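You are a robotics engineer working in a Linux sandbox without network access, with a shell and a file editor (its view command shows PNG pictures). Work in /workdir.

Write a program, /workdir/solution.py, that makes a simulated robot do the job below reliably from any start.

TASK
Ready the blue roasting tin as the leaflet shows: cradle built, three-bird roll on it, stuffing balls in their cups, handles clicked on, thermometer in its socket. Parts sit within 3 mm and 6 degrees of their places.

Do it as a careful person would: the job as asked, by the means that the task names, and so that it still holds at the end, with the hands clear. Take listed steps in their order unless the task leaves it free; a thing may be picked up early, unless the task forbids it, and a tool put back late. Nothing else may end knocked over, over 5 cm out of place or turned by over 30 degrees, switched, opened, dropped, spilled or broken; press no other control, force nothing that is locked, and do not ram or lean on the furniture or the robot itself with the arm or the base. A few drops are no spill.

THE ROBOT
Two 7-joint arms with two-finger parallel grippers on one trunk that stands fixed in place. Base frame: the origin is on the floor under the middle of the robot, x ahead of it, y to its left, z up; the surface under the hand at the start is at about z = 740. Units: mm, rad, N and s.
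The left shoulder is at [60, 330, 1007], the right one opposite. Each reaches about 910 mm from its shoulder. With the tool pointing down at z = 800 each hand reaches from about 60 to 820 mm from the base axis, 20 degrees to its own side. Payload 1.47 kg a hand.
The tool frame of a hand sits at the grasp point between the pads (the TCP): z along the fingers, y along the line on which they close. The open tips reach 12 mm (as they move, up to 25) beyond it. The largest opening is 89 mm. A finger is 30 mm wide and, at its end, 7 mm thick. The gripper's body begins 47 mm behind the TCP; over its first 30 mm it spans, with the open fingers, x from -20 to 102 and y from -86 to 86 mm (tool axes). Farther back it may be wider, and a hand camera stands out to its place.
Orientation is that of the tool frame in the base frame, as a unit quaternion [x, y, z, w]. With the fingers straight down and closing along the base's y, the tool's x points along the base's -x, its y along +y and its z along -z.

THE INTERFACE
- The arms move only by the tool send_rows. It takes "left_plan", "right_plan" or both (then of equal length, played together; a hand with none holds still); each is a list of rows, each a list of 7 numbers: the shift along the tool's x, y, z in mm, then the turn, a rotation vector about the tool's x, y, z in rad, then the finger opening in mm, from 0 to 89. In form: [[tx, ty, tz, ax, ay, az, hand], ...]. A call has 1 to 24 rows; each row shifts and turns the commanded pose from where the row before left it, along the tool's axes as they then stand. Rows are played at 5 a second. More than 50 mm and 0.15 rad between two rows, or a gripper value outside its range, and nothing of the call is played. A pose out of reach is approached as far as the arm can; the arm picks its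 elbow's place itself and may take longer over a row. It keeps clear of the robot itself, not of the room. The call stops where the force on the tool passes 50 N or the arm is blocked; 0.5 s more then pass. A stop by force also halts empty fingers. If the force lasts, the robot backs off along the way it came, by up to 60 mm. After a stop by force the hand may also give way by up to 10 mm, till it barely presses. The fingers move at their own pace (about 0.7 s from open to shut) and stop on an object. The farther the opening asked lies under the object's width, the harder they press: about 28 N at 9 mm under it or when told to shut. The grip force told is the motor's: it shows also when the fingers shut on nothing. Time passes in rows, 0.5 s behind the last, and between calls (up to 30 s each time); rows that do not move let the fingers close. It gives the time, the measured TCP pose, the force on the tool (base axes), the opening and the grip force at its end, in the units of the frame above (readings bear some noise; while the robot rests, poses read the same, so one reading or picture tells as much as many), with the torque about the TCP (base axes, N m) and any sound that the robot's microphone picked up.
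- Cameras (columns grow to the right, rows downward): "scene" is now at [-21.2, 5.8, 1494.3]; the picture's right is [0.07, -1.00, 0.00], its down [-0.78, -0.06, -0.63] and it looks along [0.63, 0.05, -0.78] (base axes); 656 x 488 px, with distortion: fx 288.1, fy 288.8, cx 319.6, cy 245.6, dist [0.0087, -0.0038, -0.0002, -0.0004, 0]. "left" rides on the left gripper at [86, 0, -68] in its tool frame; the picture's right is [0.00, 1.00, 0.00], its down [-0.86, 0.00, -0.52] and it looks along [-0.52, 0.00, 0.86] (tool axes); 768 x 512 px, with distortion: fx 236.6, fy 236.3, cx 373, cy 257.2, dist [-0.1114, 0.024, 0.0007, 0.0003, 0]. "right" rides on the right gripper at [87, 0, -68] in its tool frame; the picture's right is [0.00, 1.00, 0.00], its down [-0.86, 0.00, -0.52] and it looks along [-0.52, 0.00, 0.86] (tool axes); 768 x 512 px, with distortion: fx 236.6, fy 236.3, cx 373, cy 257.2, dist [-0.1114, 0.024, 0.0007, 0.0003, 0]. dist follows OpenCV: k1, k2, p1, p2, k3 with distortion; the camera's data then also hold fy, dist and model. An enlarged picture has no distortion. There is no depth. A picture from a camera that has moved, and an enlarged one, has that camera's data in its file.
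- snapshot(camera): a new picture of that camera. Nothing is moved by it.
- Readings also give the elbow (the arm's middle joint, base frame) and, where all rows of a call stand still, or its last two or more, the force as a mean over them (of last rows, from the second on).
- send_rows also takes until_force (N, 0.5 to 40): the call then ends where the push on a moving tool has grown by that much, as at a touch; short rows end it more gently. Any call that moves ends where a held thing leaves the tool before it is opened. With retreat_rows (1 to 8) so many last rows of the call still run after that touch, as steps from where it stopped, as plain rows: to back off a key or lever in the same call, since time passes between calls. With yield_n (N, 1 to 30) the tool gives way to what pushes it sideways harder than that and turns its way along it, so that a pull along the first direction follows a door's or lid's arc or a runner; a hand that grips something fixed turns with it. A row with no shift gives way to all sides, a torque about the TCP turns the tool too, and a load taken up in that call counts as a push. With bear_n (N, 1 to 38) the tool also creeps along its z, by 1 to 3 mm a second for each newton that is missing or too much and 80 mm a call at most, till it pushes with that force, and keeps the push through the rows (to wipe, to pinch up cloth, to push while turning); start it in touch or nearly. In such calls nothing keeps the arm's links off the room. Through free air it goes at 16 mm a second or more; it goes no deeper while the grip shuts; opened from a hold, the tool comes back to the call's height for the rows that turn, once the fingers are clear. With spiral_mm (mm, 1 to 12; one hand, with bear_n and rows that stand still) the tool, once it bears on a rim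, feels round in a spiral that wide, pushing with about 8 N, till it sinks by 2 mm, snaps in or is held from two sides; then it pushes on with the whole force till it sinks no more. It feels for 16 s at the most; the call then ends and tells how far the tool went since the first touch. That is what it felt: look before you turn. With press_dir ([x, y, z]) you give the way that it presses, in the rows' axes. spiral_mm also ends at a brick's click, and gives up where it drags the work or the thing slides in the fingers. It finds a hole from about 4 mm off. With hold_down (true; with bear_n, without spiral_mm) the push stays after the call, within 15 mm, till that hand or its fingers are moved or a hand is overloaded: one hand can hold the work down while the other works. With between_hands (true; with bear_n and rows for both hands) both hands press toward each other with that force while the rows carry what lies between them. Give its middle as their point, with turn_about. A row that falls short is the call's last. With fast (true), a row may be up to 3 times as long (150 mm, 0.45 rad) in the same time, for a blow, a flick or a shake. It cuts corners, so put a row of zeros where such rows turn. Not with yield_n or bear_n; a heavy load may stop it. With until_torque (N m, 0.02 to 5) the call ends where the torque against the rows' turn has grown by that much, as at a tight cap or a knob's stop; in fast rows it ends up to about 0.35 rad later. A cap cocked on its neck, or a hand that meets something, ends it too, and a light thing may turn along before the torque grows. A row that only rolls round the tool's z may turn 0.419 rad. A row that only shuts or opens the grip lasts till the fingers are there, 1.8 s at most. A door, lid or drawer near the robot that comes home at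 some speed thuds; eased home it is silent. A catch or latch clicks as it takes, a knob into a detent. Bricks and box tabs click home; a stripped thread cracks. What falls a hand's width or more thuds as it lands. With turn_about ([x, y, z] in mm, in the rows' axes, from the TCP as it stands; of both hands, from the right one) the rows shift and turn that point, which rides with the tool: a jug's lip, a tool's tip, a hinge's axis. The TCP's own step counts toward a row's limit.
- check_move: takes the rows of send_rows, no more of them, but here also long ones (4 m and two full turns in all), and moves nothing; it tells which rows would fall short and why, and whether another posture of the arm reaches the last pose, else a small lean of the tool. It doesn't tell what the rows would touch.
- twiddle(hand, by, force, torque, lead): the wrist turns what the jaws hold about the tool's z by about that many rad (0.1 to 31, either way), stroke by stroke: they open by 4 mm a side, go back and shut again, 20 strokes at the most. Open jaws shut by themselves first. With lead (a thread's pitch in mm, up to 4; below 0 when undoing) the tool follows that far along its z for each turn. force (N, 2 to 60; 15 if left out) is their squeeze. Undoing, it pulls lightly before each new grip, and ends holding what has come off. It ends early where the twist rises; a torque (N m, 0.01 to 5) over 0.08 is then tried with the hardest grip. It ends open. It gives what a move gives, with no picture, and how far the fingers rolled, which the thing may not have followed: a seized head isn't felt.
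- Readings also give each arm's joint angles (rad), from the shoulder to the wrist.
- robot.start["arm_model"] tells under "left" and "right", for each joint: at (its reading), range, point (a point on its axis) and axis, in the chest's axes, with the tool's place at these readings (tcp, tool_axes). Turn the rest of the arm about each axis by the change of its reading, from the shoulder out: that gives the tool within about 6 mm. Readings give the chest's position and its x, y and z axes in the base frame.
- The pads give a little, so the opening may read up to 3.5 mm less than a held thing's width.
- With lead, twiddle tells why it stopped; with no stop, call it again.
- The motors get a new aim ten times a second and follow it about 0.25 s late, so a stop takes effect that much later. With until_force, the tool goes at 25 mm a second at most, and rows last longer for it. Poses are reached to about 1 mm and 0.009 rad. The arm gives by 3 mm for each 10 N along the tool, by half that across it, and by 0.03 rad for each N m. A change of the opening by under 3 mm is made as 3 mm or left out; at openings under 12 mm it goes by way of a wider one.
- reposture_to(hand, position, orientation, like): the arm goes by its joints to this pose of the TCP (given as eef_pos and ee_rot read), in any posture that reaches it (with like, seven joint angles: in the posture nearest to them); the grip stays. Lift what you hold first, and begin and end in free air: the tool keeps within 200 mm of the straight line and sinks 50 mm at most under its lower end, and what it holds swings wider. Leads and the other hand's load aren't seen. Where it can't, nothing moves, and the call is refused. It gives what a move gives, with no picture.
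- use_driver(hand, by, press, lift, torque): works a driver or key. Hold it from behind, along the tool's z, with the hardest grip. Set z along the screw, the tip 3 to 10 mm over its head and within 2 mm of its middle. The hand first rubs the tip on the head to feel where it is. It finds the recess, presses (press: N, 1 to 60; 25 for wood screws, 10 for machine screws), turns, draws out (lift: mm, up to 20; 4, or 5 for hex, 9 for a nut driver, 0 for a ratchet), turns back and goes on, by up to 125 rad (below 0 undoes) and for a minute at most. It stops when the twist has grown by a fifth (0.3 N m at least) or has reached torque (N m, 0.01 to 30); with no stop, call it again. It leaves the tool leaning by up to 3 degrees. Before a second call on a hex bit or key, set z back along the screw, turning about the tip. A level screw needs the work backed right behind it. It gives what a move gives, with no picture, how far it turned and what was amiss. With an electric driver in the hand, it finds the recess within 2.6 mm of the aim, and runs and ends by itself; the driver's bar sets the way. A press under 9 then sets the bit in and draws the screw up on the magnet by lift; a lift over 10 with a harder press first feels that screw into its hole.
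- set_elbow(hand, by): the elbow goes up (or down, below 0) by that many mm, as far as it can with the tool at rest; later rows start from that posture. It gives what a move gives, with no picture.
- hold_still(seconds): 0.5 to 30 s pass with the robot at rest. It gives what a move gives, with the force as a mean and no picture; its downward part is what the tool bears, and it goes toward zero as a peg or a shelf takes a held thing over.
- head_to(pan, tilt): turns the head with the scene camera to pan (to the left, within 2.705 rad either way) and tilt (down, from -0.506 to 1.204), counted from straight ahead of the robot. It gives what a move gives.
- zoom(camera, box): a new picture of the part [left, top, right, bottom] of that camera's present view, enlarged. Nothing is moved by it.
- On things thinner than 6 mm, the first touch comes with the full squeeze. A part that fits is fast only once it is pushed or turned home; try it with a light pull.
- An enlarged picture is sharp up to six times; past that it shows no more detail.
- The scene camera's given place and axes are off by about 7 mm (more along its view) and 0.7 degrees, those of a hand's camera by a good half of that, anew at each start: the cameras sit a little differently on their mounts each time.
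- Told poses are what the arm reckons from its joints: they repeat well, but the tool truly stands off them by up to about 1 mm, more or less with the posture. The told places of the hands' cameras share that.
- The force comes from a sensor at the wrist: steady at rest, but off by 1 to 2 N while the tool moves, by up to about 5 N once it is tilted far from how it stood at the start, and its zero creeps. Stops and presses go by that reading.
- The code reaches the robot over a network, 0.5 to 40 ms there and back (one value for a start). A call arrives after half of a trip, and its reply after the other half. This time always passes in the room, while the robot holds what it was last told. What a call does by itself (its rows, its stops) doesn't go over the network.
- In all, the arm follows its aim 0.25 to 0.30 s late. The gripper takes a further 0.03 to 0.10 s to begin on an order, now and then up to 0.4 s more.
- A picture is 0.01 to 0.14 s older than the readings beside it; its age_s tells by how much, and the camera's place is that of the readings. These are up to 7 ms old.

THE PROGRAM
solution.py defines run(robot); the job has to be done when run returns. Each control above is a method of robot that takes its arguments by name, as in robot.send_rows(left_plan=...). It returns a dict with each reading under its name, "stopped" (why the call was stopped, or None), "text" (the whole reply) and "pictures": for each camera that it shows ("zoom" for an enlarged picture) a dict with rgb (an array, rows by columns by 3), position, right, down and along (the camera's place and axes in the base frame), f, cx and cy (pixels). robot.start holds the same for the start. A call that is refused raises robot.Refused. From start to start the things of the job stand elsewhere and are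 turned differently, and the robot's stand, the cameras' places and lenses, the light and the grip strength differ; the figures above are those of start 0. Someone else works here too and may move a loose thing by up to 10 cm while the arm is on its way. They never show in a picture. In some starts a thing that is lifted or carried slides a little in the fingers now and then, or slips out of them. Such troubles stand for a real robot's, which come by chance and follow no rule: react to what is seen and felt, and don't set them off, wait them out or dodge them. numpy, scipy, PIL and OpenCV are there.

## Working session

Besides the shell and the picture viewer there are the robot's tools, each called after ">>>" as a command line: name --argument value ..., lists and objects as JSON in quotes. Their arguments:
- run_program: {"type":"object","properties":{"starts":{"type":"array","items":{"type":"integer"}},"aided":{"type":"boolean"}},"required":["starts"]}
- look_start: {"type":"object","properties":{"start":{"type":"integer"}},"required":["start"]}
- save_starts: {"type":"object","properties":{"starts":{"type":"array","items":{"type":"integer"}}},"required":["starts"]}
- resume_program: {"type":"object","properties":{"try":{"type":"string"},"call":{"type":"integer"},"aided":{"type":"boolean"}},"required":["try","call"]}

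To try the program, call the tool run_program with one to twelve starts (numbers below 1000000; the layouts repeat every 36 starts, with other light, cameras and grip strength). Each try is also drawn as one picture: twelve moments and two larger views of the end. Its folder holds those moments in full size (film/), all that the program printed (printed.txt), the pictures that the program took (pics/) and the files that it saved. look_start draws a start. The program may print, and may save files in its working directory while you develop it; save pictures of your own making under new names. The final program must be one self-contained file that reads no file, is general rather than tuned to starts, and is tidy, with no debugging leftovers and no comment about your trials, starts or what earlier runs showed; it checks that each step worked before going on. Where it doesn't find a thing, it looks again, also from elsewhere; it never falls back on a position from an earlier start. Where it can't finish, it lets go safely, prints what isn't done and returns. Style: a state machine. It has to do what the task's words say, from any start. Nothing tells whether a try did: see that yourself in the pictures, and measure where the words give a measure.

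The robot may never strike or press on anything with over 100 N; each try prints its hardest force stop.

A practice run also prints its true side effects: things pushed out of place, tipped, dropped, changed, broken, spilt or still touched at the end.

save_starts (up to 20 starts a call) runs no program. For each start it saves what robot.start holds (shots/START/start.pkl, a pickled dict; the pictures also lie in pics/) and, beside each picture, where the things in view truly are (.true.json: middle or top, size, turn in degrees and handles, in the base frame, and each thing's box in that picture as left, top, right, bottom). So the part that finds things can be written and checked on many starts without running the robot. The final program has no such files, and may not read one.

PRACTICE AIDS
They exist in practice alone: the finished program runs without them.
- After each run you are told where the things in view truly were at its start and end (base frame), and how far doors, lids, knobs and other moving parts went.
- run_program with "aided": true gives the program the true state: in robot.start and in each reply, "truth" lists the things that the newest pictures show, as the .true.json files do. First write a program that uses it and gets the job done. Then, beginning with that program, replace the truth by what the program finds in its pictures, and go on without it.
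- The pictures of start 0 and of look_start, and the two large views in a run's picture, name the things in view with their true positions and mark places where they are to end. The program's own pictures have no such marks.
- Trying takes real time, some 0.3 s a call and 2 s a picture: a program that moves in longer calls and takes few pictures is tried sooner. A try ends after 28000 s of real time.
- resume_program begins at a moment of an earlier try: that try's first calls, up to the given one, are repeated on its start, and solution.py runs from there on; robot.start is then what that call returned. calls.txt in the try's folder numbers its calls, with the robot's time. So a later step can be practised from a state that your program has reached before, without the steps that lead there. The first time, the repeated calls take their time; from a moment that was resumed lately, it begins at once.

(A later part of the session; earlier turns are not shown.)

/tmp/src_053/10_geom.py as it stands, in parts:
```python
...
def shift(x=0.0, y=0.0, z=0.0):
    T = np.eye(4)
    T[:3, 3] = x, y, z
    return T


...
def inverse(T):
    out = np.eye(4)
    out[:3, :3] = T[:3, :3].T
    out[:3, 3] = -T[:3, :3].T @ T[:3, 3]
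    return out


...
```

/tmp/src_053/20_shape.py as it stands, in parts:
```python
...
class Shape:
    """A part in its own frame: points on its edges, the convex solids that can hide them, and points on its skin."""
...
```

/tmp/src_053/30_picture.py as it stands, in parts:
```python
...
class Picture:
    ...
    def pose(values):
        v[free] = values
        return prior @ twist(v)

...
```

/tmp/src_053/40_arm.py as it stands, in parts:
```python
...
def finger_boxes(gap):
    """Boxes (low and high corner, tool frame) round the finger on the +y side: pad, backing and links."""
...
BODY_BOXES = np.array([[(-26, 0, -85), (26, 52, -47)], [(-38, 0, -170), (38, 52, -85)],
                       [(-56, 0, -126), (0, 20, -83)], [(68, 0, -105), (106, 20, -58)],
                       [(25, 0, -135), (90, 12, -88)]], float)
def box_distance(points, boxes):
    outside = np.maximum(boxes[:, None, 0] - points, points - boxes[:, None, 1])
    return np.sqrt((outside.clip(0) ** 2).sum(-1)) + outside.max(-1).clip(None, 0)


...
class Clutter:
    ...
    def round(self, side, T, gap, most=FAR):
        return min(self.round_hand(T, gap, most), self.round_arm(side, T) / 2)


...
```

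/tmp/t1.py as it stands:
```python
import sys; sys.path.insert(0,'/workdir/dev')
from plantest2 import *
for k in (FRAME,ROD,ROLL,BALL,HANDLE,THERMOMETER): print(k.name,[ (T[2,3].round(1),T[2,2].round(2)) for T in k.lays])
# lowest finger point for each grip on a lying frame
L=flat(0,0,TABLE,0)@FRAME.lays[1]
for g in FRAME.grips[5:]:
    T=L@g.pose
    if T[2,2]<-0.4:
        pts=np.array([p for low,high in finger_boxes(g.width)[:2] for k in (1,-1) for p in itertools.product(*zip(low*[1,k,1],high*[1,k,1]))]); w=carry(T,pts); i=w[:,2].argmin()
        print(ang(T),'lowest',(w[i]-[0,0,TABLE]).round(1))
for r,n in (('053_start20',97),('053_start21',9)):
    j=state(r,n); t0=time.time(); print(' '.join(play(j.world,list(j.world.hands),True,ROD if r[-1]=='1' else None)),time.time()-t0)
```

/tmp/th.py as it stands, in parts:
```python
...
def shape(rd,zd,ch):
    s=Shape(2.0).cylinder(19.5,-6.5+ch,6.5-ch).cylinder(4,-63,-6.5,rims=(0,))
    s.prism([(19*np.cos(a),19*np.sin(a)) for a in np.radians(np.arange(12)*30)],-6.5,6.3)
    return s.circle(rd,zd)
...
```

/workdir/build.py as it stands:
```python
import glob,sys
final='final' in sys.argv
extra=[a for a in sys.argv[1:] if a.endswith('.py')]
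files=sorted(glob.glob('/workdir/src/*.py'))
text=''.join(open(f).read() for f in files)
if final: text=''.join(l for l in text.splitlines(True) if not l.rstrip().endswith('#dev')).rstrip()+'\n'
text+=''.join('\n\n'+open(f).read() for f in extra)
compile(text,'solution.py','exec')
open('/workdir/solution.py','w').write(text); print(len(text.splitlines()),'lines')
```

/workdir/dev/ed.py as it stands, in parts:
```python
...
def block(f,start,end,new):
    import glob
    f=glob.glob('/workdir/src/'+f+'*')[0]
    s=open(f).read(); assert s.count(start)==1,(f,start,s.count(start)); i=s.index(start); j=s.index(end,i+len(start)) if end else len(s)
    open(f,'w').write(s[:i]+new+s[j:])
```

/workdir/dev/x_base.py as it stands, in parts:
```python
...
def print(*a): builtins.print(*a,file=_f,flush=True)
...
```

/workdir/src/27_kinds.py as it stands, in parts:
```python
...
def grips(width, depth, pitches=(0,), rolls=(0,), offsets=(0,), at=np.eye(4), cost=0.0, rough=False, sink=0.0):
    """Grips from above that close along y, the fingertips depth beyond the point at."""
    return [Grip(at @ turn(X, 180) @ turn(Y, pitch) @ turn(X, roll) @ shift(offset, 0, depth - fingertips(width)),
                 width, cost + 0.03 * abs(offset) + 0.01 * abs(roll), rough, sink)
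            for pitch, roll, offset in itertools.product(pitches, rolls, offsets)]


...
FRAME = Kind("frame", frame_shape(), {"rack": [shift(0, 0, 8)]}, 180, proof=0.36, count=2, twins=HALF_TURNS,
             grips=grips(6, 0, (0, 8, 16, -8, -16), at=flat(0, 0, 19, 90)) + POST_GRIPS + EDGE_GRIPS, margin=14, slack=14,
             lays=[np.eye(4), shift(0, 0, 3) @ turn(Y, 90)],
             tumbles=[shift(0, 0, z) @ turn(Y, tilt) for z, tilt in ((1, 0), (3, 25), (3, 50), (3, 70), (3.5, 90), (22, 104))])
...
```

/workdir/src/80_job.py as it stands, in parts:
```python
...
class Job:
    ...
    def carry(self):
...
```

```bash
cd /workdir; cat dev/ed.py; cat dev/x_drop.py; cat src/15_dev.py; sed -n 1,60p dev/plantest2.py
```

```text
def sub(f,a,b,n=1):
    f='/workdir/src/'+f if not f.startswith('/') else f
    import glob
    f=glob.glob(f+'*')[0]
    s=open(f).read(); assert s.count(a)>=1,(f,a)
    assert n!=1 or s.count(a)==1,('ambiguous',f,a)
    open(f,'w').write(s.replace(a,b))
def block(f,start,end,new):
    import glob
    f=glob.glob('/workdir/src/'+f+'*')[0]
    s=open(f).read(); assert s.count(start)==1,(f,start,s.count(start)); i=s.index(start); j=s.index(end,i+len(start)) if end else len(s)
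    open(f,'w').write(s[:i]+new+s[j:])
DROP = {"frame": 0.5, "rod": 0.35, "roll": 0.6, "ball": 0.25, "handle": 0.5, "thermometer": 0.6}
_run0 = Job.run
def _run(job, state=State.START):
    import sys
    rng = np.random.default_rng(int(abs(job.hands[0].pose[0, 3]) * 1000 + job.robot.start["pictures"]["left"]["f"] * 1e3) + SEED)
    send, doom = job.robot.send_rows, {"at": None, "count": Counter()}
    names = list(DROP); first = FIRST[int(job.robot.start["pictures"]["left"]["f"] * 1e3 + SEED) % len(FIRST)]
    print("drops from", names[first])
    for n in names[:first]: DROP[n] = 0
    DROP[names[first]] = max(DROP[names[first]], 0.5 + 0.4 * (first != 3 and first != 1))
    lift0, carry0 = job.lift, job.carry
    class Wrapped:
        def __getattr__(s, k): return getattr(job.robot, k)
        def send_rows(s, **kw):
            if doom.get("now") and job.world.held:
                key = [k for k in kw if k.endswith("_plan")][0]; rows = kw[key]
                k = int(len(rows) * doom["u"]); gap = job.hand.gap
                kw[key] = rows[:k] + [r[:6] + [min(gap + 14, 89.0)] for r in rows[k:k + 2]]
                r = dict(send(**kw)); r["stopped"] = "INJECTED: the held thing left the tool"; doom["now"] = doom["at"] = None
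                return r
            return send(**kw)
    for h in job.hands: h.robot = Wrapped()
    def lift():
        name = job.world.held.kind.name; doom["at"] = None
        if rng.random() < DROP.get(name, 0) and job.setbacks == 0:
            doom["at"] = "lift" if rng.random() < 0.3 else "carry"; doom["u"] = rng.uniform(0.6, 0.99) if doom["at"] == "lift" else rng.uniform(0, 0.99)
        doom["now"] = doom["at"] == "lift"
        return lift0()
    def carry_():
        doom["now"] = doom["at"] == "carry"
        return carry0()
    Job.lift, Job.carry = lambda s: lift(), lambda s: carry_()
    _run0(job, state)
Job.run = _run
SEED = 0; FIRST = [0, 1, 1, 2, 3, 4, 0]
import pickle, time, json  #dev
_LOG = []; _FITS = []; _CALLS = [0, 0, 0]  #dev
def log(*a):  #dev
    if not _LOG: _LOG.append(open("log.txt", "w") if "OFFLINE" not in globals() else None); np.set_printoptions(precision=2, suppress=True, linewidth=200)  #dev
    print(*[round(float(v), 2) if isinstance(v, (float, np.floating)) else v for v in a], file=_LOG[0], flush=True)  #dev
def log_reply(h, r):  #dev
    _CALLS[0] += hasattr(h, 'aim')  #dev
    extra = [l for l in r["text"].split("\n") if not l.startswith(("left_", "right_", "t:", "chest", "head pan", "left joints al", "right joints al", "stopped in"))]  #dev
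    e = untwist(inverse(h.aim) @ h.pose) if hasattr(h, "aim") else 0  #dev
    log("   ", h.name[0], "t", r["t"], h.pose[:3, 3], "e", e, "F", h.force, "M", h.torque, "gap", h.gap, h.squeeze, "q", "[" + " ".join("%.3f" % a for a in h.joints) + "]", (r["stopped"] or "")[:(300 if "left the" in (r["stopped"] or "") else 90)], " | ".join(extra)[:300])  #dev
def pv(T):  #dev
    return "(%.1f %.1f %.1f yaw %.1f z %.3f %.3f %.3f)" % (*T[:3, 3], yaw_of(T), *T[:3, 2])  #dev
STOP = [99]  #dev
def _plain(o, memo, robot):  #dev
    if id(o) in memo: return ("ref", memo[id(o)])  #dev
    if o is robot: return ("robot",)  #dev
    if type(o).__name__ == "Wrapped": return ("robot",)  #dev
    if isinstance(o, Kind): return ("kind", o.name if o.name != "rack" else [k for k, r in RACKS.items() if r.kind is o][0].name + " rack")  #dev
    if isinstance(o, (Clutter, Picture, Exception)): return ("v", None)  #dev
    if isinstance(o, np.ndarray) and o.dtype == np.uint8: return ("rgb", o.shape)  #dev
    if isinstance(o, (list, tuple)): return (type(o).__name__, [_plain(x, memo, robot) for x in o])  #dev
    if isinstance(o, dict): return ("dict", [(_plain(k, memo, robot), _plain(x, memo, robot)) for k, x in o.items()])  #dev
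    if type(o).__name__ in globals() and hasattr(o, "__dict__") and not isinstance(o, Enum):  #dev
        memo[id(o)] = n = len(memo); return ("obj", type(o).__name__, n, {k: _plain(x, memo, robot) for k, x in o.__dict__.items() if k != "cached"})  #dev
    return ("v", o) if not isinstance(o, Enum) else ("state", o.name)  #dev
def _revive(p, memo, robot):  #dev
    t = p[0]  #dev
    if t == "ref": return memo[p[1]]  #dev
    if t == "robot": return robot  #dev
    if t == "state": return State[p[1]]  #dev
    if t == "kind": return {**{k.name: k for k in globals().values() if isinstance(k, Kind)}, **{k.name + " rack": r.kind for k, r in RACKS.items()}}[p[1]]  #dev
    if t == "rgb": return np.zeros(p[1], np.uint8)  #dev
    if t in ("list", "tuple"): return {"list": list, "tuple": tuple}[t](_revive(x, memo, robot) for x in p[1])  #dev
    if t == "dict": return {_revive(k, memo, robot): _revive(x, memo, robot) for k, x in p[1]}  #dev
    if t == "obj":  #dev
        memo[p[2]] = o = object.__new__(globals()[p[1]])  #dev
        if p[1] == "World": o.cached = (None, None)  #dev
        for k, x in p[3].items(): setattr(o, k, _revive(x, memo, robot))  #dev
        return o  #dev
    return p[1]  #dev
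_STATES = []; _SEARCHES = []  #dev
def checkpoint(job, state):  #dev
    if "OFFLINE" in globals(): return  #dev
    if state.name in ("CHOOSE", "SEAT", "RECOVER", "CARRY", "FINISH", "RELEASE", "INSPECT", "DONE"):  #dev
        log("checkpoint", len(_STATES), "call", _CALLS[0] + _CALLS[2]); _STATES.append((state.name, _CALLS[0] + _CALLS[2], _plain(job, {}, job.robot)))  #dev
        pickle.dump(_STATES[-1], open("state%03d.pkl" % (len(_STATES) - 1), "wb")); pickle.dump(_FITS, open("fits.pkl", "wb"))  #dev
        if state.name == "CHOOSE" and len(job.world.placed) >= STOP[0]: Job.choose = lambda s: State.FINISH  #dev
import sys; sys.path.insert(0,'/workdir/dev')
from tinset import *
v.log=lambda *a:None
def ang(T):
    y,l=tool_angles(T); return '(%4.0f %4.0f %3.0f y%4.0f l%2.0f)'%(*T[:3,3],y,np.linalg.norm(l))
def job_of(k):
    for r in sorted(glob.glob(f'/workdir/runs/0[2-9][0-9]_start{k}'),reverse=True):
        r=r.split('/')[-1]
        for n in range(4):
            try: j=state(r,n)
            except Exception as e: break
            if j.world.tin and not j.world.placed and not j.world.held and not any(j.world.missing(kd) for kd in PARTS[:5]):
                j.world.steps=leaflet_steps(); return j
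def play(w,hands,verbose=False,stop=None):
    for h in hands: h.aim=h.pose=h.gate.copy()
    out=[]
    for it in range(30):
        pl=w.due()
        if not pl or pl.kind is stop: break
        kind=pl.kind; t0=time.time(); things=[t for t in w.loose if t.kind is kind]
        if not things: out.append('no '+kind.name); break
        m=plan_step(w,hands,things,pl)
        if not m: out.append(kind.name+':NONE'); t=things[0]; out.append(str(t.pose[:3,3].round())+str((w.tin.pose@pl.pose)[:3,3].round())); w.loose.remove(t); pl.part=t; t.pose=w.tin.pose@pl.pose; continue
        t1=time.time(); h=m.hand; s=h.name[0]
        if h is not hands[0]:
            if plan_path(hands[0],hands[0].gate,w.clutter()) is None: s+='!park'
            hands[0].aim=hands[0].gate.copy(); hands.reverse()
        if not m.grip:
            h.opening=h.gap=m.opening; s+='!to'*(plan_path(h,backed(m.pick),w.clutter()) is None); h.aim=backed(m.put); d=(m.put-m.pick)[:3,3]; L=np.linalg.norm(d); d=d/L
            loc=carry(inverse(m.thing.pose),carry(m.pick,(0,0,24))); dl=m.thing.pose[:3,:3].T@d
            c=carry(m.thing.pose,(np.clip(loc[0],-66,66),-9*np.sign(dl[1]),0) if abs(dl[1])>.7 else (-66*np.sign(dl[0]),0,0)); t=m.thing
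            for i in range(10): t=pushed(t,c+i*d*(L-2.5)/10,d*(L-2.5)/10)
            m.thing.pose=t.pose; out.append(s+'>drag(%.0f,%.0f,%.0f)'%(loc[0],*(L*dl[:2]))); continue
        h.opening=h.gap=m.grip.width+kind.margin
        if plan_path(h,backed(m.pick),w.clutter()) is None: s+='!to'+ang(h.aim)+ang(backed(m.pick))
        w.loose.remove(m.thing); held=inverse(m.pick)@m.thing.pose; h.opening=h.gap=m.grip.width
        h.aim=raised(m.pick,50)
        if plan_path(h,raised(m.put,50),w.clutter(),carry(held,kind.shape.skin[::2])) is None: s+='!carry'+ang(h.aim)+ang(raised(m.put,50))
        h.aim=backed(m.put); m.thing.pose=m.put@held
        if m.place: m.place.part=m.thing
        else: w.loose.append(m.thing); s+='>rest%d'%kind.grips.index(m.grip)
        if verbose: print(kind.name,s,ang(m.pick),ang(m.put),kind.grips.index(m.grip),'%.1f %.1f'%(t1-t0,time.time()-t1))
        out.append(s)
    return out
if __name__=='__main__':
  for k in [int(a) for a in sys.argv[1:] if a!='v']:
    j=job_of(k); T0=time.time()
    if not j: print(k,'none'); continue
    print(k,pv(j.world.tin.pose)[:28],' '.join(play(j.world,list(j.world.hands),'v' in sys.argv)),round(time.time()-T0),flush=True)
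```

```bash
cd /workdir; cat src/40_arm.py
```

```text
# ---------------------------------------------------------------- what an arm can reach, and the room it needs

def shoulder(side):
    return np.array([60.0, 330.0 * side, 1007.0])


def parking_place(side):
    return np.array([230.0, 360.0, 1200.0] if side > 0 else [260.0, -450.0, 1170.0])


def dot(a, b):
    return (a * b).sum(-1)


def posture(side, T):
    """Joint angles with the elbow up, and the places of elbow and wrist, for tool poses T (any leading axes)."""
    upper, fore, upper_bend, fore_bend = 297.7, 351.2, 0.177, 0.223
    x, z = T[..., :3, 0], T[..., :3, 2]
    flange = T[..., :3, 3] - 247 * z - shoulder(side)
    forearm = unit(flange * [1, 1, 0])
    for _ in range(6):
        offset = unit(forearm - z * dot(forearm, z)[..., None])
        wrist = flange - 76 * offset
        span, outward = np.linalg.norm(wrist, axis=-1), unit(wrist * [1, 1, 0])
        rise = np.arcsin(wrist[..., 2] / span)
        at_shoulder = np.arccos(((upper ** 2 + span ** 2 - fore ** 2) / (2 * upper * span)).clip(-1, 1))
        at_wrist = np.arccos(((fore ** 2 + span ** 2 - upper ** 2) / (2 * fore * span)).clip(-1, 1))
        pitch = (rise - at_wrist - fore_bend)[..., None]
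        forearm = outward * np.cos(pitch) + Z * np.sin(pitch)

    def angle(a, b, axis):
        return np.arctan2(dot(np.cross(a, b), axis), dot(a, b))

    joints = np.stack([-side * angle(X, outward, Z), np.pi / 2 - rise - at_shoulder - upper_bend, 0 * span,
                       upper_bend + fore_bend + at_shoulder + at_wrist,
                       -side * angle(np.cross(Z, outward), np.cross(forearm, z), forearm),
                       np.arccos(dot(forearm, z).clip(-1, 1)), -side * angle(offset, x, z)], -1)
    lift = (rise + at_shoulder)[..., None]
    return joints, shoulder(side) + upper * (outward * np.cos(lift) + Z * np.sin(lift)), shoulder(side) + wrist


def strain(side, T, slack=0.0):
    """How awkward tool poses are for the arm; infinite where it can't take them. slack eases the limits."""
    joints = posture(side, T)[0]
    to_other_hand = np.linalg.norm(T[..., :3, 3] - 247 * T[..., :3, 2] - parking_place(-side) - 60 * Z, axis=-1)
    inward, q = joints[..., 0], np.moveaxis(np.abs(joints), -1, 0)
    able = ((inward < 1.3 + slack) & (q[3] > 0.66 - slack) & (q[3] < 2.9) & (q[4] < 1.9 + slack)
            & (q[5] > 0.3 - slack) & (q[5] < 2.6) & (q[6] < 2.75 + slack) & (to_other_hand > 200 - 200 * slack))
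    cost = (2.5 * (inward - 0.6).clip(0) + 6 * (-0.6 - joints[..., 1]).clip(0) + 6 * (0.95 - q[3]).clip(0)
            + 0.3 * q[4] + 3 * (0.6 - q[5]).clip(0) + 0.1 * q[6] + 2 * (q[6] - 1.9).clip(0))
    return np.where(able, cost, np.inf)


def finger_boxes(gap):
    """Boxes (low and high corner, tool frame) round the finger on the +y side: pad, backing and links."""
    y, tip = gap / 2, fingertips(gap)
    return np.array([[(-15, y, tip - 45), (15, y + 7, tip)],
                     [(-9, y, tip - 45), (9, y + 13, tip - 9)],
                     [(-15, max(y - 20, 0), -47), (15, y + 18, tip - 41)],
                     [(-9, y, -80), (9, y + 34, tip - 51)],
                     [(-9, y, -85), (9, min(y + 52, 86), tip - 60)]])


BODY_BOXES = np.array([[(-26, 0, -85), (26, 52, -47)], [(-38, 0, -170), (38, 52, -85)],
                       [(-56, 0, -126), (0, 20, -83)], [(68, 0, -105), (106, 20, -58)],
                       [(25, 0, -135), (90, 12, -88)]], float)


def box_distance(points, boxes):
    outside = np.maximum(boxes[:, None, 0] - points, points - boxes[:, None, 1])
    return np.sqrt((outside.clip(0) ** 2).sum(-1)) + outside.max(-1).clip(None, 0)


def link_distance(points, a, b):
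    along = ((points - a) @ (b - a) / ((b - a) @ (b - a))).clip(0, 1)
    return np.linalg.norm(points - a - along[:, None] * (b - a), axis=1)


class Clutter:
    """Points on everything that hand and arm have to keep clear of."""

    FAR = 30.0

    def __init__(self, points):
        points = points[np.unique(np.rint(points / 1.5) @ [1e8, 1e4, 1], return_index=True)[1]]
        self.points = points[points[:, 2] > TABLE + 2]
        self.tall = self.points[self.points[:, 2] > TABLE + 60]
        self.tree = cKDTree(self.points)
        self.patches = {}

    def gap_to(self, points):
        return min(self.tree.query(points, distance_upper_bound=self.FAR)[0].min(), self.FAR)

    def near(self, point):
        cell = tuple(np.rint(point / 30) * 30)
        if cell not in self.patches:
            self.patches[cell] = self.points[self.tree.query_ball_point(cell, 185)]
        return self.patches[cell]

    def round_hand(self, T, gap, most=FAR):
        """Free space round the gripper at pose T."""
        boxes = np.r_[finger_boxes(gap), BODY_BOXES]
        slope = T[2, :3]
        lowest = ((T[2, 3] + boxes[:, :, 0] * slope[0]).min(1) + (boxes[:, :, 2] * slope[2]).min(1)
                  - boxes[:, 1, 1] * abs(slope[1]))
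        x, y, z = local = T[:3, :3].T @ (self.near(carry(T, (20, 0, -65))) - T[:3, 3]).T
        np.abs(y, out=y)
        half = np.where(z > -47 + most, 15, np.where(x > 0, 106, 56))
        local = local[:, (z < 25 + most) & (np.abs(x) < half + most) & (y < min(gap / 2 + 52, 86) + most)]
        return min(box_distance(local.T, boxes).min(initial=most), 2 * (lowest.min() - TABLE))

    def round_arm(self, side, T):
        """Free space round the wrist and the forearm."""
        _, elbow, wrist = posture(side, T)
        neck, flange = carry(T, [(0, 0, -185), (0, 0, -255)])
        hinge, middle = 35 * unit(np.cross(wrist - elbow, T[:3, 2])), 0.6 * wrist + 0.4 * elbow
        links = ((neck, flange, 50), (flange, wrist, 52), (wrist - hinge, wrist + hinge, 52), (wrist, middle, 62),
                 (middle, elbow, 84))
        return min(min(link_distance(self.tall, a, b).min(initial=1e3), min(a[2], b[2]) - TABLE) - radius
                   for a, b, radius in links)

    def round(self, side, T, gap, most=FAR):
        return min(self.round_hand(T, gap, most), self.round_arm(side, T) / 2)


def tool_pose(place, yaw, lean=(0.0, 0.0)):
    """Fingers down, the camera's side toward yaw; lean (degrees along x and y) swings the fingertips that way."""
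    return twist([*place, lean[1], -lean[0], 0]) @ turn(Z, yaw) @ turn(X, 180)


def tool_angles(T):
    """The yaw and lean of tool_pose."""
    lean = unit(T[:2, 2]) * np.degrees(np.arccos(np.clip(-T[2, 2], -1, 1)))
    return yaw_of(inverse(tool_pose((0, 0, 0), 0, lean) @ turn(X, 180)) @ T), lean


def raised(T, by):
    return shift(0, 0, by) @ T


def sweep(side, A, B):
    """Poses in a straight line from A to B, with the wrist turning the way that keeps it off its stop."""
    ends = []
    for T in (A, B):
        yaw, lean = tool_angles(T)
        x, y = T[:2, 3] - shoulder(side)[:2]
        bearing = np.degrees(np.arctan2(y, x) + side * posture(side, T)[0][6])
        ends.append(np.r_[T[:3, 3], bearing + wrap(yaw - bearing), lean])
    change = ends[1] - ends[0]
    count = int(max(np.linalg.norm(change[:3]) / 20, np.linalg.norm(change[3:]) / 6)) + 2
    return np.array([tool_pose(v[:3], v[3], v[4:]) for v in np.linspace(*ends, count)])
```

```bash
cd /workdir; python3 - <<'E'
import sys; sys.path.insert(0,'dev')
from ed import *
block('27_kinds','POST_GRIPS = [grip','EDGE_GRIPS =','''POST_GRIPS = [grip for y, k, (pitch, z, offset, depth) in itertools.product((52.3, -52.3), (1, -1), (
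    (0, 62, 0, 4), (25, 66, 0, 8), (45, 63, -15, 3), (55, 64, -15, 2.6), (80, 66, 0, -0.5), (100, 66, 0, -0.5),
    (120, 56, 15, 2.4), (135, 56, 15, 3)))
    for grip in grips(11, depth, (k * pitch,), offsets=(k * offset,), at=shift(0, y, z), rough=True, sink=2)]
''')
E
python3 build.py; cat > /tmp/t2.py <<'E'
import sys; sys.path.insert(0,'/workdir/dev')
from plantest2 import *
# clearance of open fingers from the frame itself
sk=Shape(1.0,1.0)
cl=FRAME.shape.skin
for g in FRAME.grips[5:]:
    loc=carry(inverse(g.pose),cl); loc[:,1]=np.abs(loc[:,1])
    d=[box_distance(loc,np.r_[finger_boxes(g.width+m),BODY_BOXES]).min() for m in (14,8,3)]
    print(g.pose[:3,3].round(1),g.pose[:3,2].round(2),np.round(d,1))
E
python3 /tmp/t2.py | head -20; python3 /tmp/t1.py
```

```text
2493 lines
[ 0.  52.3 82.9] [ 0. -0. -1.] [7.  4.  1.5]
[-7.1 52.3 81.3] [ 0.42 -0.   -0.91] [6.8 4.  1.5]
[-26.1  52.3  67.9] [ 0.71 -0.   -0.71] [5.3 4.  1.5]
[-26.9  52.3  64.5] [ 0.82 -0.   -0.57] [3.9 4.  1.5]
[-25.   52.3  70.4] [ 0.98 -0.   -0.17] [3.  3.2 1.5]
[-25.   52.3  61.6] [0.98 0.   0.17] [1.9 2.2 1.5]
[-27.   52.3  57.7] [0.87 0.   0.5 ] [5.2 4.  1.5]
[-26.1  52.3  51.1] [0.71 0.   0.71] [3.3 3.5 1.5]
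[ 0.  52.3 82.9] [ 0. -0. -1.] [7.  4.  1.5]
[ 7.1 52.3 81.3] [-0.42 -0.   -0.91] [6.8 4.  1.5]
[26.1 52.3 67.9] [-0.71 -0.   -0.71] [5.3 4.  1.5]
[26.9 52.3 64.5] [-0.82 -0.   -0.57] [3.9 4.  1.5]
[25.  52.3 70.4] [-0.98 -0.   -0.17] [3.  3.2 1.5]
[25.  52.3 61.6] [-0.98  0.    0.17] [1.9 2.2 1.5]
[27.  52.3 57.7] [-0.87  0.    0.5 ] [5.2 4.  1.5]
[26.1 52.3 51.1] [-0.71  0.    0.71] [3.3 3.5 1.5]
[  0.  -52.3  82.9] [ 0. -0. -1.] [7.  4.  1.5]
[ -7.1 -52.3  81.3] [ 0.42 -0.   -0.91] [6.8 4.  1.5]
[-26.1 -52.3  67.9] [ 0.71 -0.   -0.71] [5.3 4.  1.5]
[-26.9 -52.3  64.5] [ 0.82 -0.   -0.57] [3.9 4.  1.5]
frame [(np.float64(0.0), np.float64(1.0)), (np.float64(3.0), np.float64(0.0))]
rod [(np.float64(6.0), np.float64(1.0))]
roll [(np.float64(28.3), np.float64(1.0))]
ball [(np.float64(15.3), np.float64(1.0))]
handle [(np.float64(7.5), np.float64(1.0))]
thermometer [(np.float64(20.5), np.float64(0.26))]
(  81   52 750 y   0 l65) lowest [ 65.1  46.8 -14. ]
(  68   52 769 y   0 l45) lowest [60.9 46.8  0.9]
(  64   52 770 y   0 l35) lowest [62.5 46.8  0.9]
(  70   52 768 y   0 l10) lowest [80.9 46.8  0.9]
(  62   52 768 y   0 l10) lowest [51.1 46.8  0.9]
(  58   52 770 y   0 l30) lowest [57.2 46.8  0.9]
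(  51   52 769 y   0 l45) lowest [58.1 46.8  0.9]
(  81  -52 750 y   0 l65) lowest [ 65.1 -57.8 -14. ]
(  68  -52 769 y   0 l45) lowest [ 60.9 -57.8   0.9]
(  64  -52 770 y   0 l35) lowest [ 62.5 -57.8   0.9]
(  70  -52 768 y   0 l10) lowest [ 80.9 -57.8   0.9]
(  62  -52 768 y   0 l10) lowest [ 51.1 -57.8   0.9]
(  58  -52 770 y   0 l30) lowest [ 57.2 -57.8   0.9]
(  51  -52 769 y   0 l45) lowest [ 58.1 -57.8   0.9]
(  21    0 765 y  90 l 0) lowest [ 42.2 -15.    1. ]
handle l>rest5 ( 368  397 775 y   9 l11) ( 338  136 772 y -30 l10) 5 0.2 0.1
handle l ( 340  140 773 y -30 l 0) ( 564  156 858 y   0 l 0) 0 0.0 0.1
thermometer l>rest35 ( 739   68 788 y -29 l20) ( 392 -180 791 y -90 l15) 35 4.6 0.2
thermometer r ( 411 -180 774 y   0 l39) ( 565  -78 839 y  90 l36) 14 0.3 0.2
l>drag(-2,0,-83) l>rest5 l l>rest35 r 7.728275537490845
frame l ( 474  401 791 y  -6 l 8) ( 569   65 787 y   0 l 8) 3 0.1 0.1
frame l>rest18 ( 541  527 791 y -86 l23) ( 376 -173 768 y-120 l10) 18 2.1 0.2
frame l>rest16 ( 378 -170 770 y-120 l35) ( 308  229 804 y  60 l55) 16 0.3 0.2
frame l ( 340  180 784 y -30 l 0) ( 565  255 788 y   0 l 0) 0 0.0 0.1
l l>rest18 l>rest16 l 3.1259615421295166
```

```bash
cd /workdir; cat dev/mkresume.py; python3 dev/mkresume.py 053_start21 9; ls runs | tail -5
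```

```text
import sys,glob,pickle,base64,zlib,subprocess
# mkresume.py RUN STATE [extra.py ...] : builds solution.py that resumes from that checkpoint
d=sorted(glob.glob(f'/workdir/runs/{sys.argv[1]}*'))[0]
raw=open(f'{d}/state{int(sys.argv[2]):03d}.pkl','rb').read()
name,call,_=pickle.loads(raw)
open('/workdir/dev/x_resume.py','w').write(f'''
import base64, zlib
def revived(robot):
    name, call, plain = pickle.loads(zlib.decompress(base64.b64decode({base64.b64encode(zlib.compress(raw))!r})))
    job = _revive(plain, {{}}, robot)
    _CALLS[2] = call
    for h in job.hands: h.note(robot.start) if h.name + "_eef_pos" in robot.start else None
    _CALLS[0] = 0
    fresh = Job.__new__(Job)
    for k, v in getattr(Job, "_defaults", {{}}).items():
        if not hasattr(job, k): setattr(job, k, v)
    return job, State[name]
def run(robot):
    job, state = revived(robot)
    if "experiment" in globals(): return experiment(job, state)
    job.run(state)
''')
subprocess.run(['python3','/workdir/build.py','/workdir/dev/x_resume.py',*sys.argv[3:]])
print('try',d.split('/')[-1],'call',call,'state',name)
2511 lines
try 053_start21 call 94 state CHOOSE
053_start24
053_start25
053_start26
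054_start20
055_start20
```

```bash
cd /workdir; echo "STOP[0] = 2" > dev/x_stop2.py; python3 dev/mkresume.py 053_start21 9 dev/x_stop2.py
```

```text
2514 lines
try 053_start21 call 94 state CHOOSE
```

>>> resume_program --try "053_start21" --call 94

```text
start 21: the program ran to its end; ended at 306 s after 85 calls; force stops 0; side effects: none; picture: runs/056_start21/film.png
truly, at the start (base frame, mm): blue roasting tin middle [565.0, 160.0, 758.0], turned -90.0 degrees; cradle frame middle [475.0, 449.0, 791.0], turned -96.0 degrees; cradle frame middle [470.0, 401.0, 791.0], turned -96.0 degrees; cradle rod middle [615.0, 448.0, 759.0], turned -93.0 degrees; cradle rod middle [647.0, 446.0, 759.0], turned -93.0 degrees; cradle rod middle [679.0, 444.0, 759.0], turned -93.0 degrees; cradle rod middle [711.0, 443.0, 759.0], turned -93.0 degrees; cradle rod middle [743.0, 441.0, 759.0], turned -93.0 degrees; three-bird roll middle [629.0, -140.0, 772.0], turned -90.0 degrees; stuffing ball middle [340.0, -37.0, 755.0], turned 40.0 degrees; stuffing ball middle [532.0, -215.0, 759.0], turned 33.0 degrees; stuffing ball middle [475.0, -220.0, 759.0], turned -86.0 degrees; stuffing ball middle [702.0, -122.0, 756.0], turned -146.0 degrees; stuffing ball middle [408.0, -29.0, 755.0], turned -20.0 degrees; stuffing ball middle [766.0, -150.0, 755.0], turned -79.0 degrees; stuffing ball middle [801.0, -88.0, 755.0], turned 93.0 degrees
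truly, at the end (base frame, mm): blue roasting tin middle [565.0, 160.0, 758.0], turned -90.0 degrees; cradle frame middle [422.0, 91.0, 760.0], turned 180.0 degrees; cradle frame middle [564.0, 64.0, 787.0], turned -90.0 degrees; cradle rod middle [615.0, 448.0, 759.0], turned -93.0 degrees; cradle rod middle [647.0, 446.0, 759.0], turned -93.0 degrees; cradle rod middle [679.0, 444.0, 759.0], turned -93.0 degrees; cradle rod middle [711.0, 443.0, 759.0], turned -93.0 degrees; cradle rod middle [743.0, 441.0, 759.0], turned -93.0 degrees; three-bird roll middle [629.0, -140.0, 772.0], turned -90.0 degrees; stuffing ball middle [340.0, -37.0, 755.0], turned 40.0 degrees; stuffing ball middle [532.0, -215.0, 759.0], turned 33.0 degrees; stuffing ball middle [475.0, -220.0, 759.0], turned -86.0 degrees; stuffing ball middle [702.0, -122.0, 756.0], turned -146.0 degrees; stuffing ball middle [408.0, -29.0, 755.0], turned -20.0 degrees; stuffing ball middle [766.0, -150.0, 755.0], turned -79.0 degrees; stuffing ball middle [801.0, -88.0, 755.0], turned 93.0 degrees
setback in CARRY there is nowhere to put the frame
setback in CARRY there is nowhere to put the frame
setback in CARRY there is nowhere to put the frame
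setback in CARRY there is nowhere to put the frame
setback in CARRY there is nowhere to put the frame
setback in CARRY there is nowhere to put the frame
Stopped because there is nowhere to put the frame. Not in place: 1 x frame, 5 x rod, 1 x roll, 8 x ball, 2 x handle, 1 x thermometer
```

```bash
cd /workdir; cat dev/lg.py; grep -v "^play\|^    zoom" runs/056_start21/log.txt | cut -c1-190 | head -70
```

```text
import sys,glob,re
# lg.py RUN from to [grep]
d=sorted(glob.glob(f'/workdir/runs/{sys.argv[1]}*'))[0]
L=open(d+'/log.txt').read().split('\n')
a=int(sys.argv[2]) if len(sys.argv)>2 else 0; b=int(sys.argv[3]) if len(sys.argv)>3 else len(L)
pat=sys.argv[4] if len(sys.argv)>4 else ''
for i,l in list(enumerate(L))[a:b]:
    if pat and not re.search(pat,l): continue
    l=re.sub(r'\s+',' ',l).replace('[ ','[').replace(' ]',']').replace(' z 0.000 0.000 1.000','').replace('-0.000','0').replace('0.000','0')
    l=re.sub(r'(left|right) joints allow[^\]]*\]','',l)
    if 'q' not in sys.argv[5:]: l=re.sub(r' q \[[^\]]*\]','',l)
    print(i,l[:330])
    l t 198.3 [569.28 119.64 933.26] e [ 0.34  0.61 -0.25  0.34 -0.31  0.05] F [0.3 0.2 0.2] M [-0.05  0.03  0.  ] gap 88.8 0.2 q [0.227 0.300 0.188 1.763 -0.072 1.082 -1.018]  1.58 times; i
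    r t 198.3 [ 259.89 -449.91 1170.07] e [-0.11 -0.09 -0.07  0.   -0.23  0.23] F [ 0.3  0.  -0.1] M [ 0.    0.05 -0.01] gap 88.8 0.0 q [-0.541 -0.731 0.002 2.063 -0.002 1.813 -0.538]  1.58 
== CHOOSE
checkpoint 0 call 94
move left frame (474.1 400.7 791.3 yaw -6.0 z -0.136 0.013 -0.991) -> (569.1 64.6 787.4 yaw 0.1 z -0.139 -0.000 -0.990) True
== AIM
    l t 200.8 [524.3  237.33 897.37] e [ 0.09  0.2  -0.53  0.08 -0.07  0.09] F [0.3 0.3 0.1] M [-0.07  0.03  0.01] gap 19.5 0.1 q [0.136 0.140 0.061 2.066 -0.003 1.004 -0.585]  
    l t 203.2 [478.87 355.53 860.89] e [-0.05 -0.49 -0.22  0.03  0.37  0.29] F [0.  0.5 0.3] M [-0.09 -0.01  0.  ] gap 19.5 0.0 q [0.030 0.077 -0.082 2.253 -0.019 0.941 -0.150]  
    l t 205.0 [483.87 399.73 860.89] e [ 0.27  0.02 -0.31  0.04  0.37  0.4 ] F [0.3 0.3 0.4] M [-0.07  0.03  0.01] gap 19.5 0.0 q [-0.024 0.105 -0.126 2.220 -0.026 0.944 -0.244]  
  fit frame (470.5 401.0 748.2 yaw 84.0 z -0.005 0.002 1.000) moved [-0.07  0.26  0.35 -0.11  0.05  0.  ] proof 0.71
  fit frame (470.5 401.0 748.2 yaw 84.0 z -0.005 0.002 1.000) moved [-0.07  0.24  0.35 -0.13  0.05 -0.  ] proof 0.71
== GRASP
    l t 207.7 [478.27 400.13 823.39] e [ 0.27  0.17 -0.09  0.09  0.26  0.4 ] F [0.3 0.3 0.5] M [-0.07  0.02  0.02] gap 19.5 0.1 q [-0.028 0.162 -0.126 2.274 -0.019 0.834 -0.250]  
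  fit frame (470.2 401.1 748.2 yaw 83.9 z -0.005 0.002 1.000) moved [ 0.09  0.31  0.    0.   -0.   -0.05] proof 0.76
    l t 210.7 [474.07 401.53 791.79] e [ 0.24 -0.84 -0.19  0.09  0.26  0.4 ] F [0.4 0.4 0.3] M [-0.07  0.06  0.02] gap 19.5 0.0 q [-0.033 0.223 -0.124 2.306 -0.012 0.742 -0.257]  
    l t 211.9 [474.07 401.53 791.69] e [ 0.25 -0.84 -0.09  0.08  0.26  0.28] F [0.6 0.4 0.4] M [-0.07  0.09  0.02] gap 5.9 21.8 q [-0.033 0.222 -0.124 2.307 -0.012 0.742 -0.257]  
held [-0.25  0.84  0.09 -0.08 -0.26 -0.28]
  fit frame (472.1 401.8 749.6 yaw -96.4 z 0.000 0.007 1.000) moved [-0.08  1.72  1.2  -0.12 -0.33 -0.09] proof 0.76
  in hand [ 1.39 -0.32 -1.33 -0.31 -0.38  0.14]
== LIFT
    l t 213.8 [474.47 401.43 841.69] e [ 0.65 -0.79 -0.15  0.09  0.26  0.4 ] F [ 0.1  0.5 -0.8] M [-0.1   0.01  0.01] gap 5.9 21.5 q [-0.030 0.113 -0.126 2.274 -0.026 0.881 -0.250]  
  fit frame (473.2 401.4 799.4 yaw -96.4 z -0.004 0.007 1.000) moved [-0.    0.63 -0.11  0.19 -0.    0.  ] proof 0.8
  in hand [ 1.88 -0.32 -1.3  -0.31 -0.19  0.14]
  fit frame (473.3 401.4 799.3 yaw -96.4 z -0.006 0.007 1.000) moved [-0.    0.77 -0.24  0.31 -0.    0.  ] proof 0.8
  in hand [ 1.95 -0.32 -1.19 -0.31 -0.07  0.14]
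  slid? [0.79 0.8  0.8 ]
== CARRY
checkpoint 1 call 106
    l t 217.9 [568.96  64.1  837.99] e [-0.43  0.51 -0.45 -0.2   0.29  0.35] F [ 0.   0.6 -0.6] M [-0.1  -0.01  0.01] gap 5.9 21.6 q [0.377 0.572 0.103 1.614 0.005 1.072 0.459]  
  fit tin (565.3 160.0 740.3 yaw -89.9 z -0.002 0.001 1.000) moved [-0.44 -0.13  0.29  0.12 -0.08  0.01] proof 0.81
  fit frame (568.6 63.8 795.5 yaw -90.2 z -0.011 0.011 1.000) moved [-0.    1.45 -0.27  0.5   0.    0.  ] proof 0.71
  in hand [ 2.49 -0.32 -1.23 -0.31  0.12  0.14]
  fit frame (569.0 63.8 795.1 yaw -90.2 z -0.017 0.011 1.000) moved [ 0.    1.83 -0.6   0.81  0.    0.  ] proof 0.71
  in hand [ 2.66 -0.31 -0.95 -0.31  0.43  0.14]
  slid? [0.71 0.71 0.71]
== SEAT
checkpoint 2 call 109
    l t 219.6 [568.66  65.2  814.68] e [-0.38 -0.42 -0.49 -0.1   0.11  0.35] F [ 0.   0.1 -0.5] M [-0.03 -0.02  0.01] gap 5.9 21.4 q [0.391 0.565 0.093 1.705 -0.019 0.935 0.478]  
    l t 220.6 [568.66  65.2  814.48] e [-0.63 -0.75 -0.27 -0.1   0.11  0.35] F [-0.1  0.2 -0.5] M [-0.04 -0.03  0.01] gap 5.9 21.5 q [0.391 0.567 0.093 1.703 -0.019 0.935 0.478]  
    l t 221.6 [568.96  63.9  814.18] e [-0.57  0.23  0.03 -0.1   0.11  0.35] F [ 0.   0.  -0.4] M [-0.03 -0.02  0.01] gap 5.9 21.4 q [0.393 0.569 0.093 1.700 -0.019 0.937 0.480]  
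    l t 222.5 [569.56  65.5  813.98] e [ 0.01 -0.67  0.19 -0.1   0.11  0.35] F [ 0.3  0.1 -0.7] M [-0.03  0.02  0.  ] gap 5.9 21.8 q [0.391 0.569 0.091 1.700 -0.019 0.935 0.476]  
    l t 223.5 [569.06  64.4  814.58] e [-0.08 -0.14 -0.4  -0.1   0.11  0.35] F [ 0.3  0.4 -0.6] M [-0.07  0.02  0.  ] gap 5.9 21.3 q [0.393 0.569 0.093 1.700 -0.019 0.937 0.478]  
    l t 227.0 [567.66  64.7  805.58] e [-1.44 -0.44  0.2  -0.1   0.11  0.35] F [ 0.4  1.1 -0.6] M [-0.08  0.04 -0.02] gap 5.9 21.4 q [0.393 0.579 0.091 1.710 -0.021 0.916 0.480]  
entered at (0.0, 0.0)
    l t 229.0 [565.16  64.5  806.18] e [ 0.01 -0.25 -0.51 -0.1   0.23  0.35] F [ 2.1  1.  -0.4] M [-0.01 -0.06 -0.02] gap 5.9 21.6 q [0.394 0.571 0.091 1.726 -0.021 0.908 0.483]  
    l t 233.0 [567.85  64.8  801.69] e [ 0.01 -0.54  0.3   0.34 -0.06 -0.14] F [2.9 1.4 0.4] M [-0.03  0.05  0.04] gap 5.9 22.0 q [0.382 0.630 0.098 1.632 0.000 1.007 0.468]  
tipped in [-1.38 -0.53  0.01] 14.2
    l t 237.2 [568.25  64.5  787.79] e [-0.01 -0.24 -2.83  0.23  0.17 -0.13] F [1.7 2.5 3.6] M [-0.03  0.05  0.05] gap 5.9 21.6 q [0.382 0.651 0.096 1.642 -0.002 0.972 0.468]  
seat height 0.3 error [-1.02 -0.28]
== RELEASE
checkpoint 3 call 118
    l t 238.5 [568.05  64.6  787.69] e [-0.2  -0.34 -2.7   0.23  0.17 -0.13] F [-0.1  1.1  0.5] M [-0.04  0.02 -0.01] gap 19.5 0.2 q [0.382 0.651 0.096 1.642 -0.002 0.972 0.468]  
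    l t 240.1 [570.15  64.2  810.19] e [-1.02  0.28  1.43  0.23  0.17 -0.13] F [0.  0.5 0. ] M [-0.09  0.    0.  ] gap 20.1 0.0 q [0.380 0.620 0.098 1.621 0.000 1.023 0.468]  
    l t 241.9 [576.35  64.8  855.69] e [-0.56 -0.43 -0.12  0.23  0.17 -0.13] F [ 0.4  0.5 -0.1] M [-0.09  0.06  0.  ] gap 20.1 0.0 q [0.377 0.574 0.099 1.555 0.003 1.134 0.464]  
== CHECK
    l t 243.7 [576.05  18.8  854.99] e [-0.85  0.57  0.63  0.23  0.17 -0.13] F [0.3 0.3 0.2] M [-0.07  0.03  0.01] gap 20.1 0.0 q [0.438 0.654 0.112 1.429 -0.003 1.178 0.534]  
  fit tin (565.1 160.1 740.2 yaw -89.9 z -0.002 0.002 1.000) moved [-0.34 -0.34  0.15  0.12 -0.11 -0.04] proof 0.77
  fit frame (564.5 64.2 744.0 yaw -89.8 z 0.000 0.000 1.000) moved [ 0.72 -0.96  0.    0.    0.    0.05] proof 0.66
  fit frame (564.0 64.3 743.2 yaw -89.7 z 0.000 0.000 1.000) moved [ 0.61 -1.39 -0.8  -0.01 -0.02  0.15] proof 0.67
placed frame [ 0.72 -0.96  0.    0.    0.    0.05]
== CHOOSE
checkpoint 4 call 124
move left frame (540.8 526.9 790.9 yaw -86.1 z -0.013 0.386 -0.922) -> (376.1 -172.8 768.0 yaw -120.0 z 0.087 0.150 -0.985) False
== AIM
    l t 248.9 [538.39 248.85 854.81] e [-0.13 -0.11  0.42 -0.14  0.09 -0.11] F [0.2 0.4 0.1] M [-0.08  0.03  0.02] gap 24.8 0.0 q [0.159 0.276 0.080 2.014 -0.223 0.984 -0.346]  
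    l t 251.5 [496.88 497.37 854.66] e [-0.19 -0.04  0.4  -0.13  0.06  0.01] F [ 0.2  0.2 -0.1] M [-0.02  0.04  0.02] gap 24.8 0.0 q [-0.133 0.126 -0.101 2.281 -0.576 0.744 -1.306]  
    l t 253.3 [542.48 499.97 855.56] e [-0.04 -0.72 -0.04 -0.13 -0.09  0.01] F [ 0.4  0.3 -0.2] M [-0.03  0.06  0.03] gap 24.8 0.1 q [-0.127 0.253 -0.087 2.108 -0.536 0.787 -1.332]  
  fit frame (492.5 469.3 752.3 yaw 91.7 z -0.067 0.974 0.214) moved [ 0.04  0.06  0.11 -0.11  0.35  0.26] proof 0.86
  fit frame (492.5 469.3 752.4 yaw 91.8 z -0.067 0.975 0.213) moved [-0.01  0.04  0.1  -0.12  0.42  0.29] proof 0.86
== GRASP
```

View /workdir/runs/056_start21/film.png

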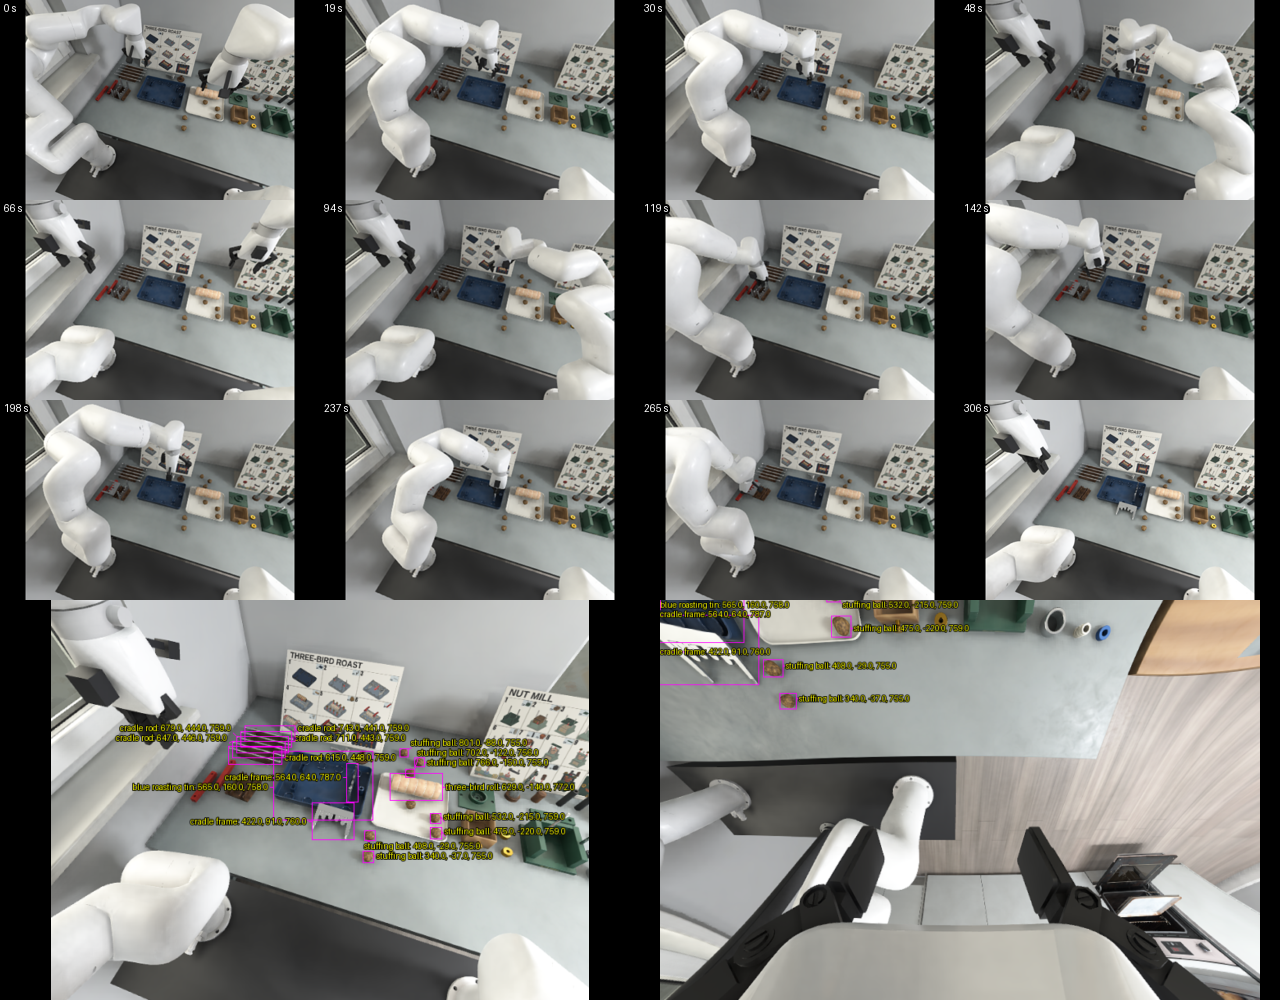

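```bash
cd /workdir; grep -n "== GRASP" runs/056_start21/log.txt; python3 dev/lg.py 056_start21 105 170 | grep -v " play \| zoom " | cut -c1-210
```

```text
17:== GRASP
105:== GRASP
106  l t 258.2 [438.49 494.27 853.86] e [-0.17 -0.88 0.5 0.24 -0.38 0.14] F [0.4 0.9 -0.1] M [-0.12 0.05 0.02] gap 24.8 0.1 
108  l t 259.9 [437.88 508.47 819.26] e [-0.14 -0.95 -0.09 0.28 0.05 -0.03] F [0.1 0.4 -0.3] M [-0.04 0.01 0.01] gap 24.8 0.1 
110  fit frame (492.5 469.7 752.4 yaw 91.7 z -0.065 0.975 0.214) moved [0. -0.02 0.4 0.07 -0. -0.] proof 0.8
112  l t 263.0 [437.18 520.57 789.36] e [0.03 -0.81 0.17 0.28 0.05 -0.03] F [0.3 0.9 -0.1] M [-0.11 0.05 0.01] gap 24.8 0.0 
114  l t 264.3 [437.18 521.67 787.46] e [-0.26 -0.87 0.35 0.28 0.05 -0.03] F [0.3 0.7 -0.2] M [-0.08 0.04 0.02] gap 24.8 0.0 
116  l t 265.3 [437.18 521.77 787.46] e [-0.35 -0.87 0.39 0.28 0.05 -0.03] F [0. 0.8 0.] M [-0.08 0.02 0.02] gap 11.6 22.0 
117 held [0.35 0.86 -2.39 -0.28 -0.05 0.03]
119  fit frame (492.3 469.4 752.2 yaw -89.4 z -0.050 0.976 0.211) moved [-0.04 -1.05 0.06 -0.95 -0.15 -0.02] proof 0.76
120  in hand [-0.56 0.03 -1.74 0.19 0.1 0.94]
121 == LIFT
123  l t 267.2 [437.79 521.07 837.66] e [0.26 -1.41 -0.08 0.23 0.13 0.14] F [0.3 0.5 -1.2] M [-0.03 0.08 0.01] gap 11.6 22.2 
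125  fit frame (492.7 468.6 802.3 yaw -89.3 z -0.049 0.975 0.215) moved [-0.23 -0. -0.11 0. 0.16 -0.] proof 0.77
126  in hand [-0.37 0.03 -1.72 0.19 -0.06 0.94]
127  fit frame (492.7 468.6 802.3 yaw -89.3 z -0.049 0.975 0.215) moved [-0.23 0. -0.11 -0. 0.16 0.] proof 0.77
128  in hand [-0.37 0.03 -1.72 0.19 -0.06 0.94]
129  slid? [0.76 0.77 0.77]
130 == CARRY
131 checkpoint 5 call 138
132 SETBACK there is nowhere to put the frame
133 == RECOVER
134 checkpoint 6 call 138
136  l t 270.3 [436.59 521.67 877.56] e [-0.41 0.18 0.29 0.23 0.13 0.14] F [0.1 0.1 -0.9] M [0.02 0.05 0.01] gap 11.6 22.5 
137 == SURVEY
139  l t 273.3 [478.2 360.75 988.11] e [-0.15 0.12 0.74 -0.31 0.12 -0.01] F [0.1 0.6 -0.5] M [-0.12 0.06 0.01] gap 11.6 21.8 
141  l t 276.3 [519.17 200.1 1099.26] e [-0.83 -0.1 0.74 -0.11 0.23 0.34] F [0.4 0.5 -0.5] M [-0.13 0.06 0.] gap 11.6 22.3 
142  l t 278.1 [229.87 360.1 1200.36] e [-290.04 -160.09 -100.44 -0.11 -0.11 -0.11] F [0.5 0.3 -0.6] M [-0.1 0.07 0.] gap 11.6 22.1 
149 leaflet (785.6 200.6 740.0 yaw 0.8) 0.83
150  in view tin (565.3 159.9 740.0 yaw -89.9) 0.73
151  in view roll (630.6 -140.0 772.3 yaw 89.9) 0.53
152  in view ball (478.2 -220.3 759.3 yaw 0.0) 0.76
153  in view ball (532.7 -215.4 759.3 yaw 0.0) 0.74
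154  in view ball (561.9 -136.2 759.3 yaw 0.0) 0.75
155  in view ball (407.8 -29.4 754.3 yaw 0.0) 0.73
156  in view ball (799.5 -88.6 755.3 yaw 0.0) 0.7
157  in view ball (341.0 -37.2 755.3 yaw 0.0) 0.69
158  in view ball (767.8 -149.1 755.3 yaw 0.0) 0.66
159  in view ball (703.7 -122.3 755.3 yaw 0.0) 0.56
160  in view handle (432.2 555.4 747.2 yaw 177.1 z -0.002 0.003 1.000) 0.73
161  in view rod (742.2 440.2 759.5 yaw 87.3) 0.29
162  in view rod (710.2 441.7 759.5 yaw 87.3) 0.52
163  in view rod (679.6 443.8 760.1 yaw 87.3 z 0 -0.005 1.000) 0.51
164  in view rod (647.4 445.8 760.6 yaw 87.3 z 0 -0.002 1.000) 0.54
165  in view rod (615.3 447.3 760.4 yaw 87.3 z 0 -0.003 1.000) 0.54
166  in view thermometer (729.8 121.0 760.3 yaw 80.8 z -0.172 -0.985 -0.020) 0.61
167 handle red [0.81]
168  found handle (506.0 512.6 747.5 yaw 0.7)
169 == CARRY
```

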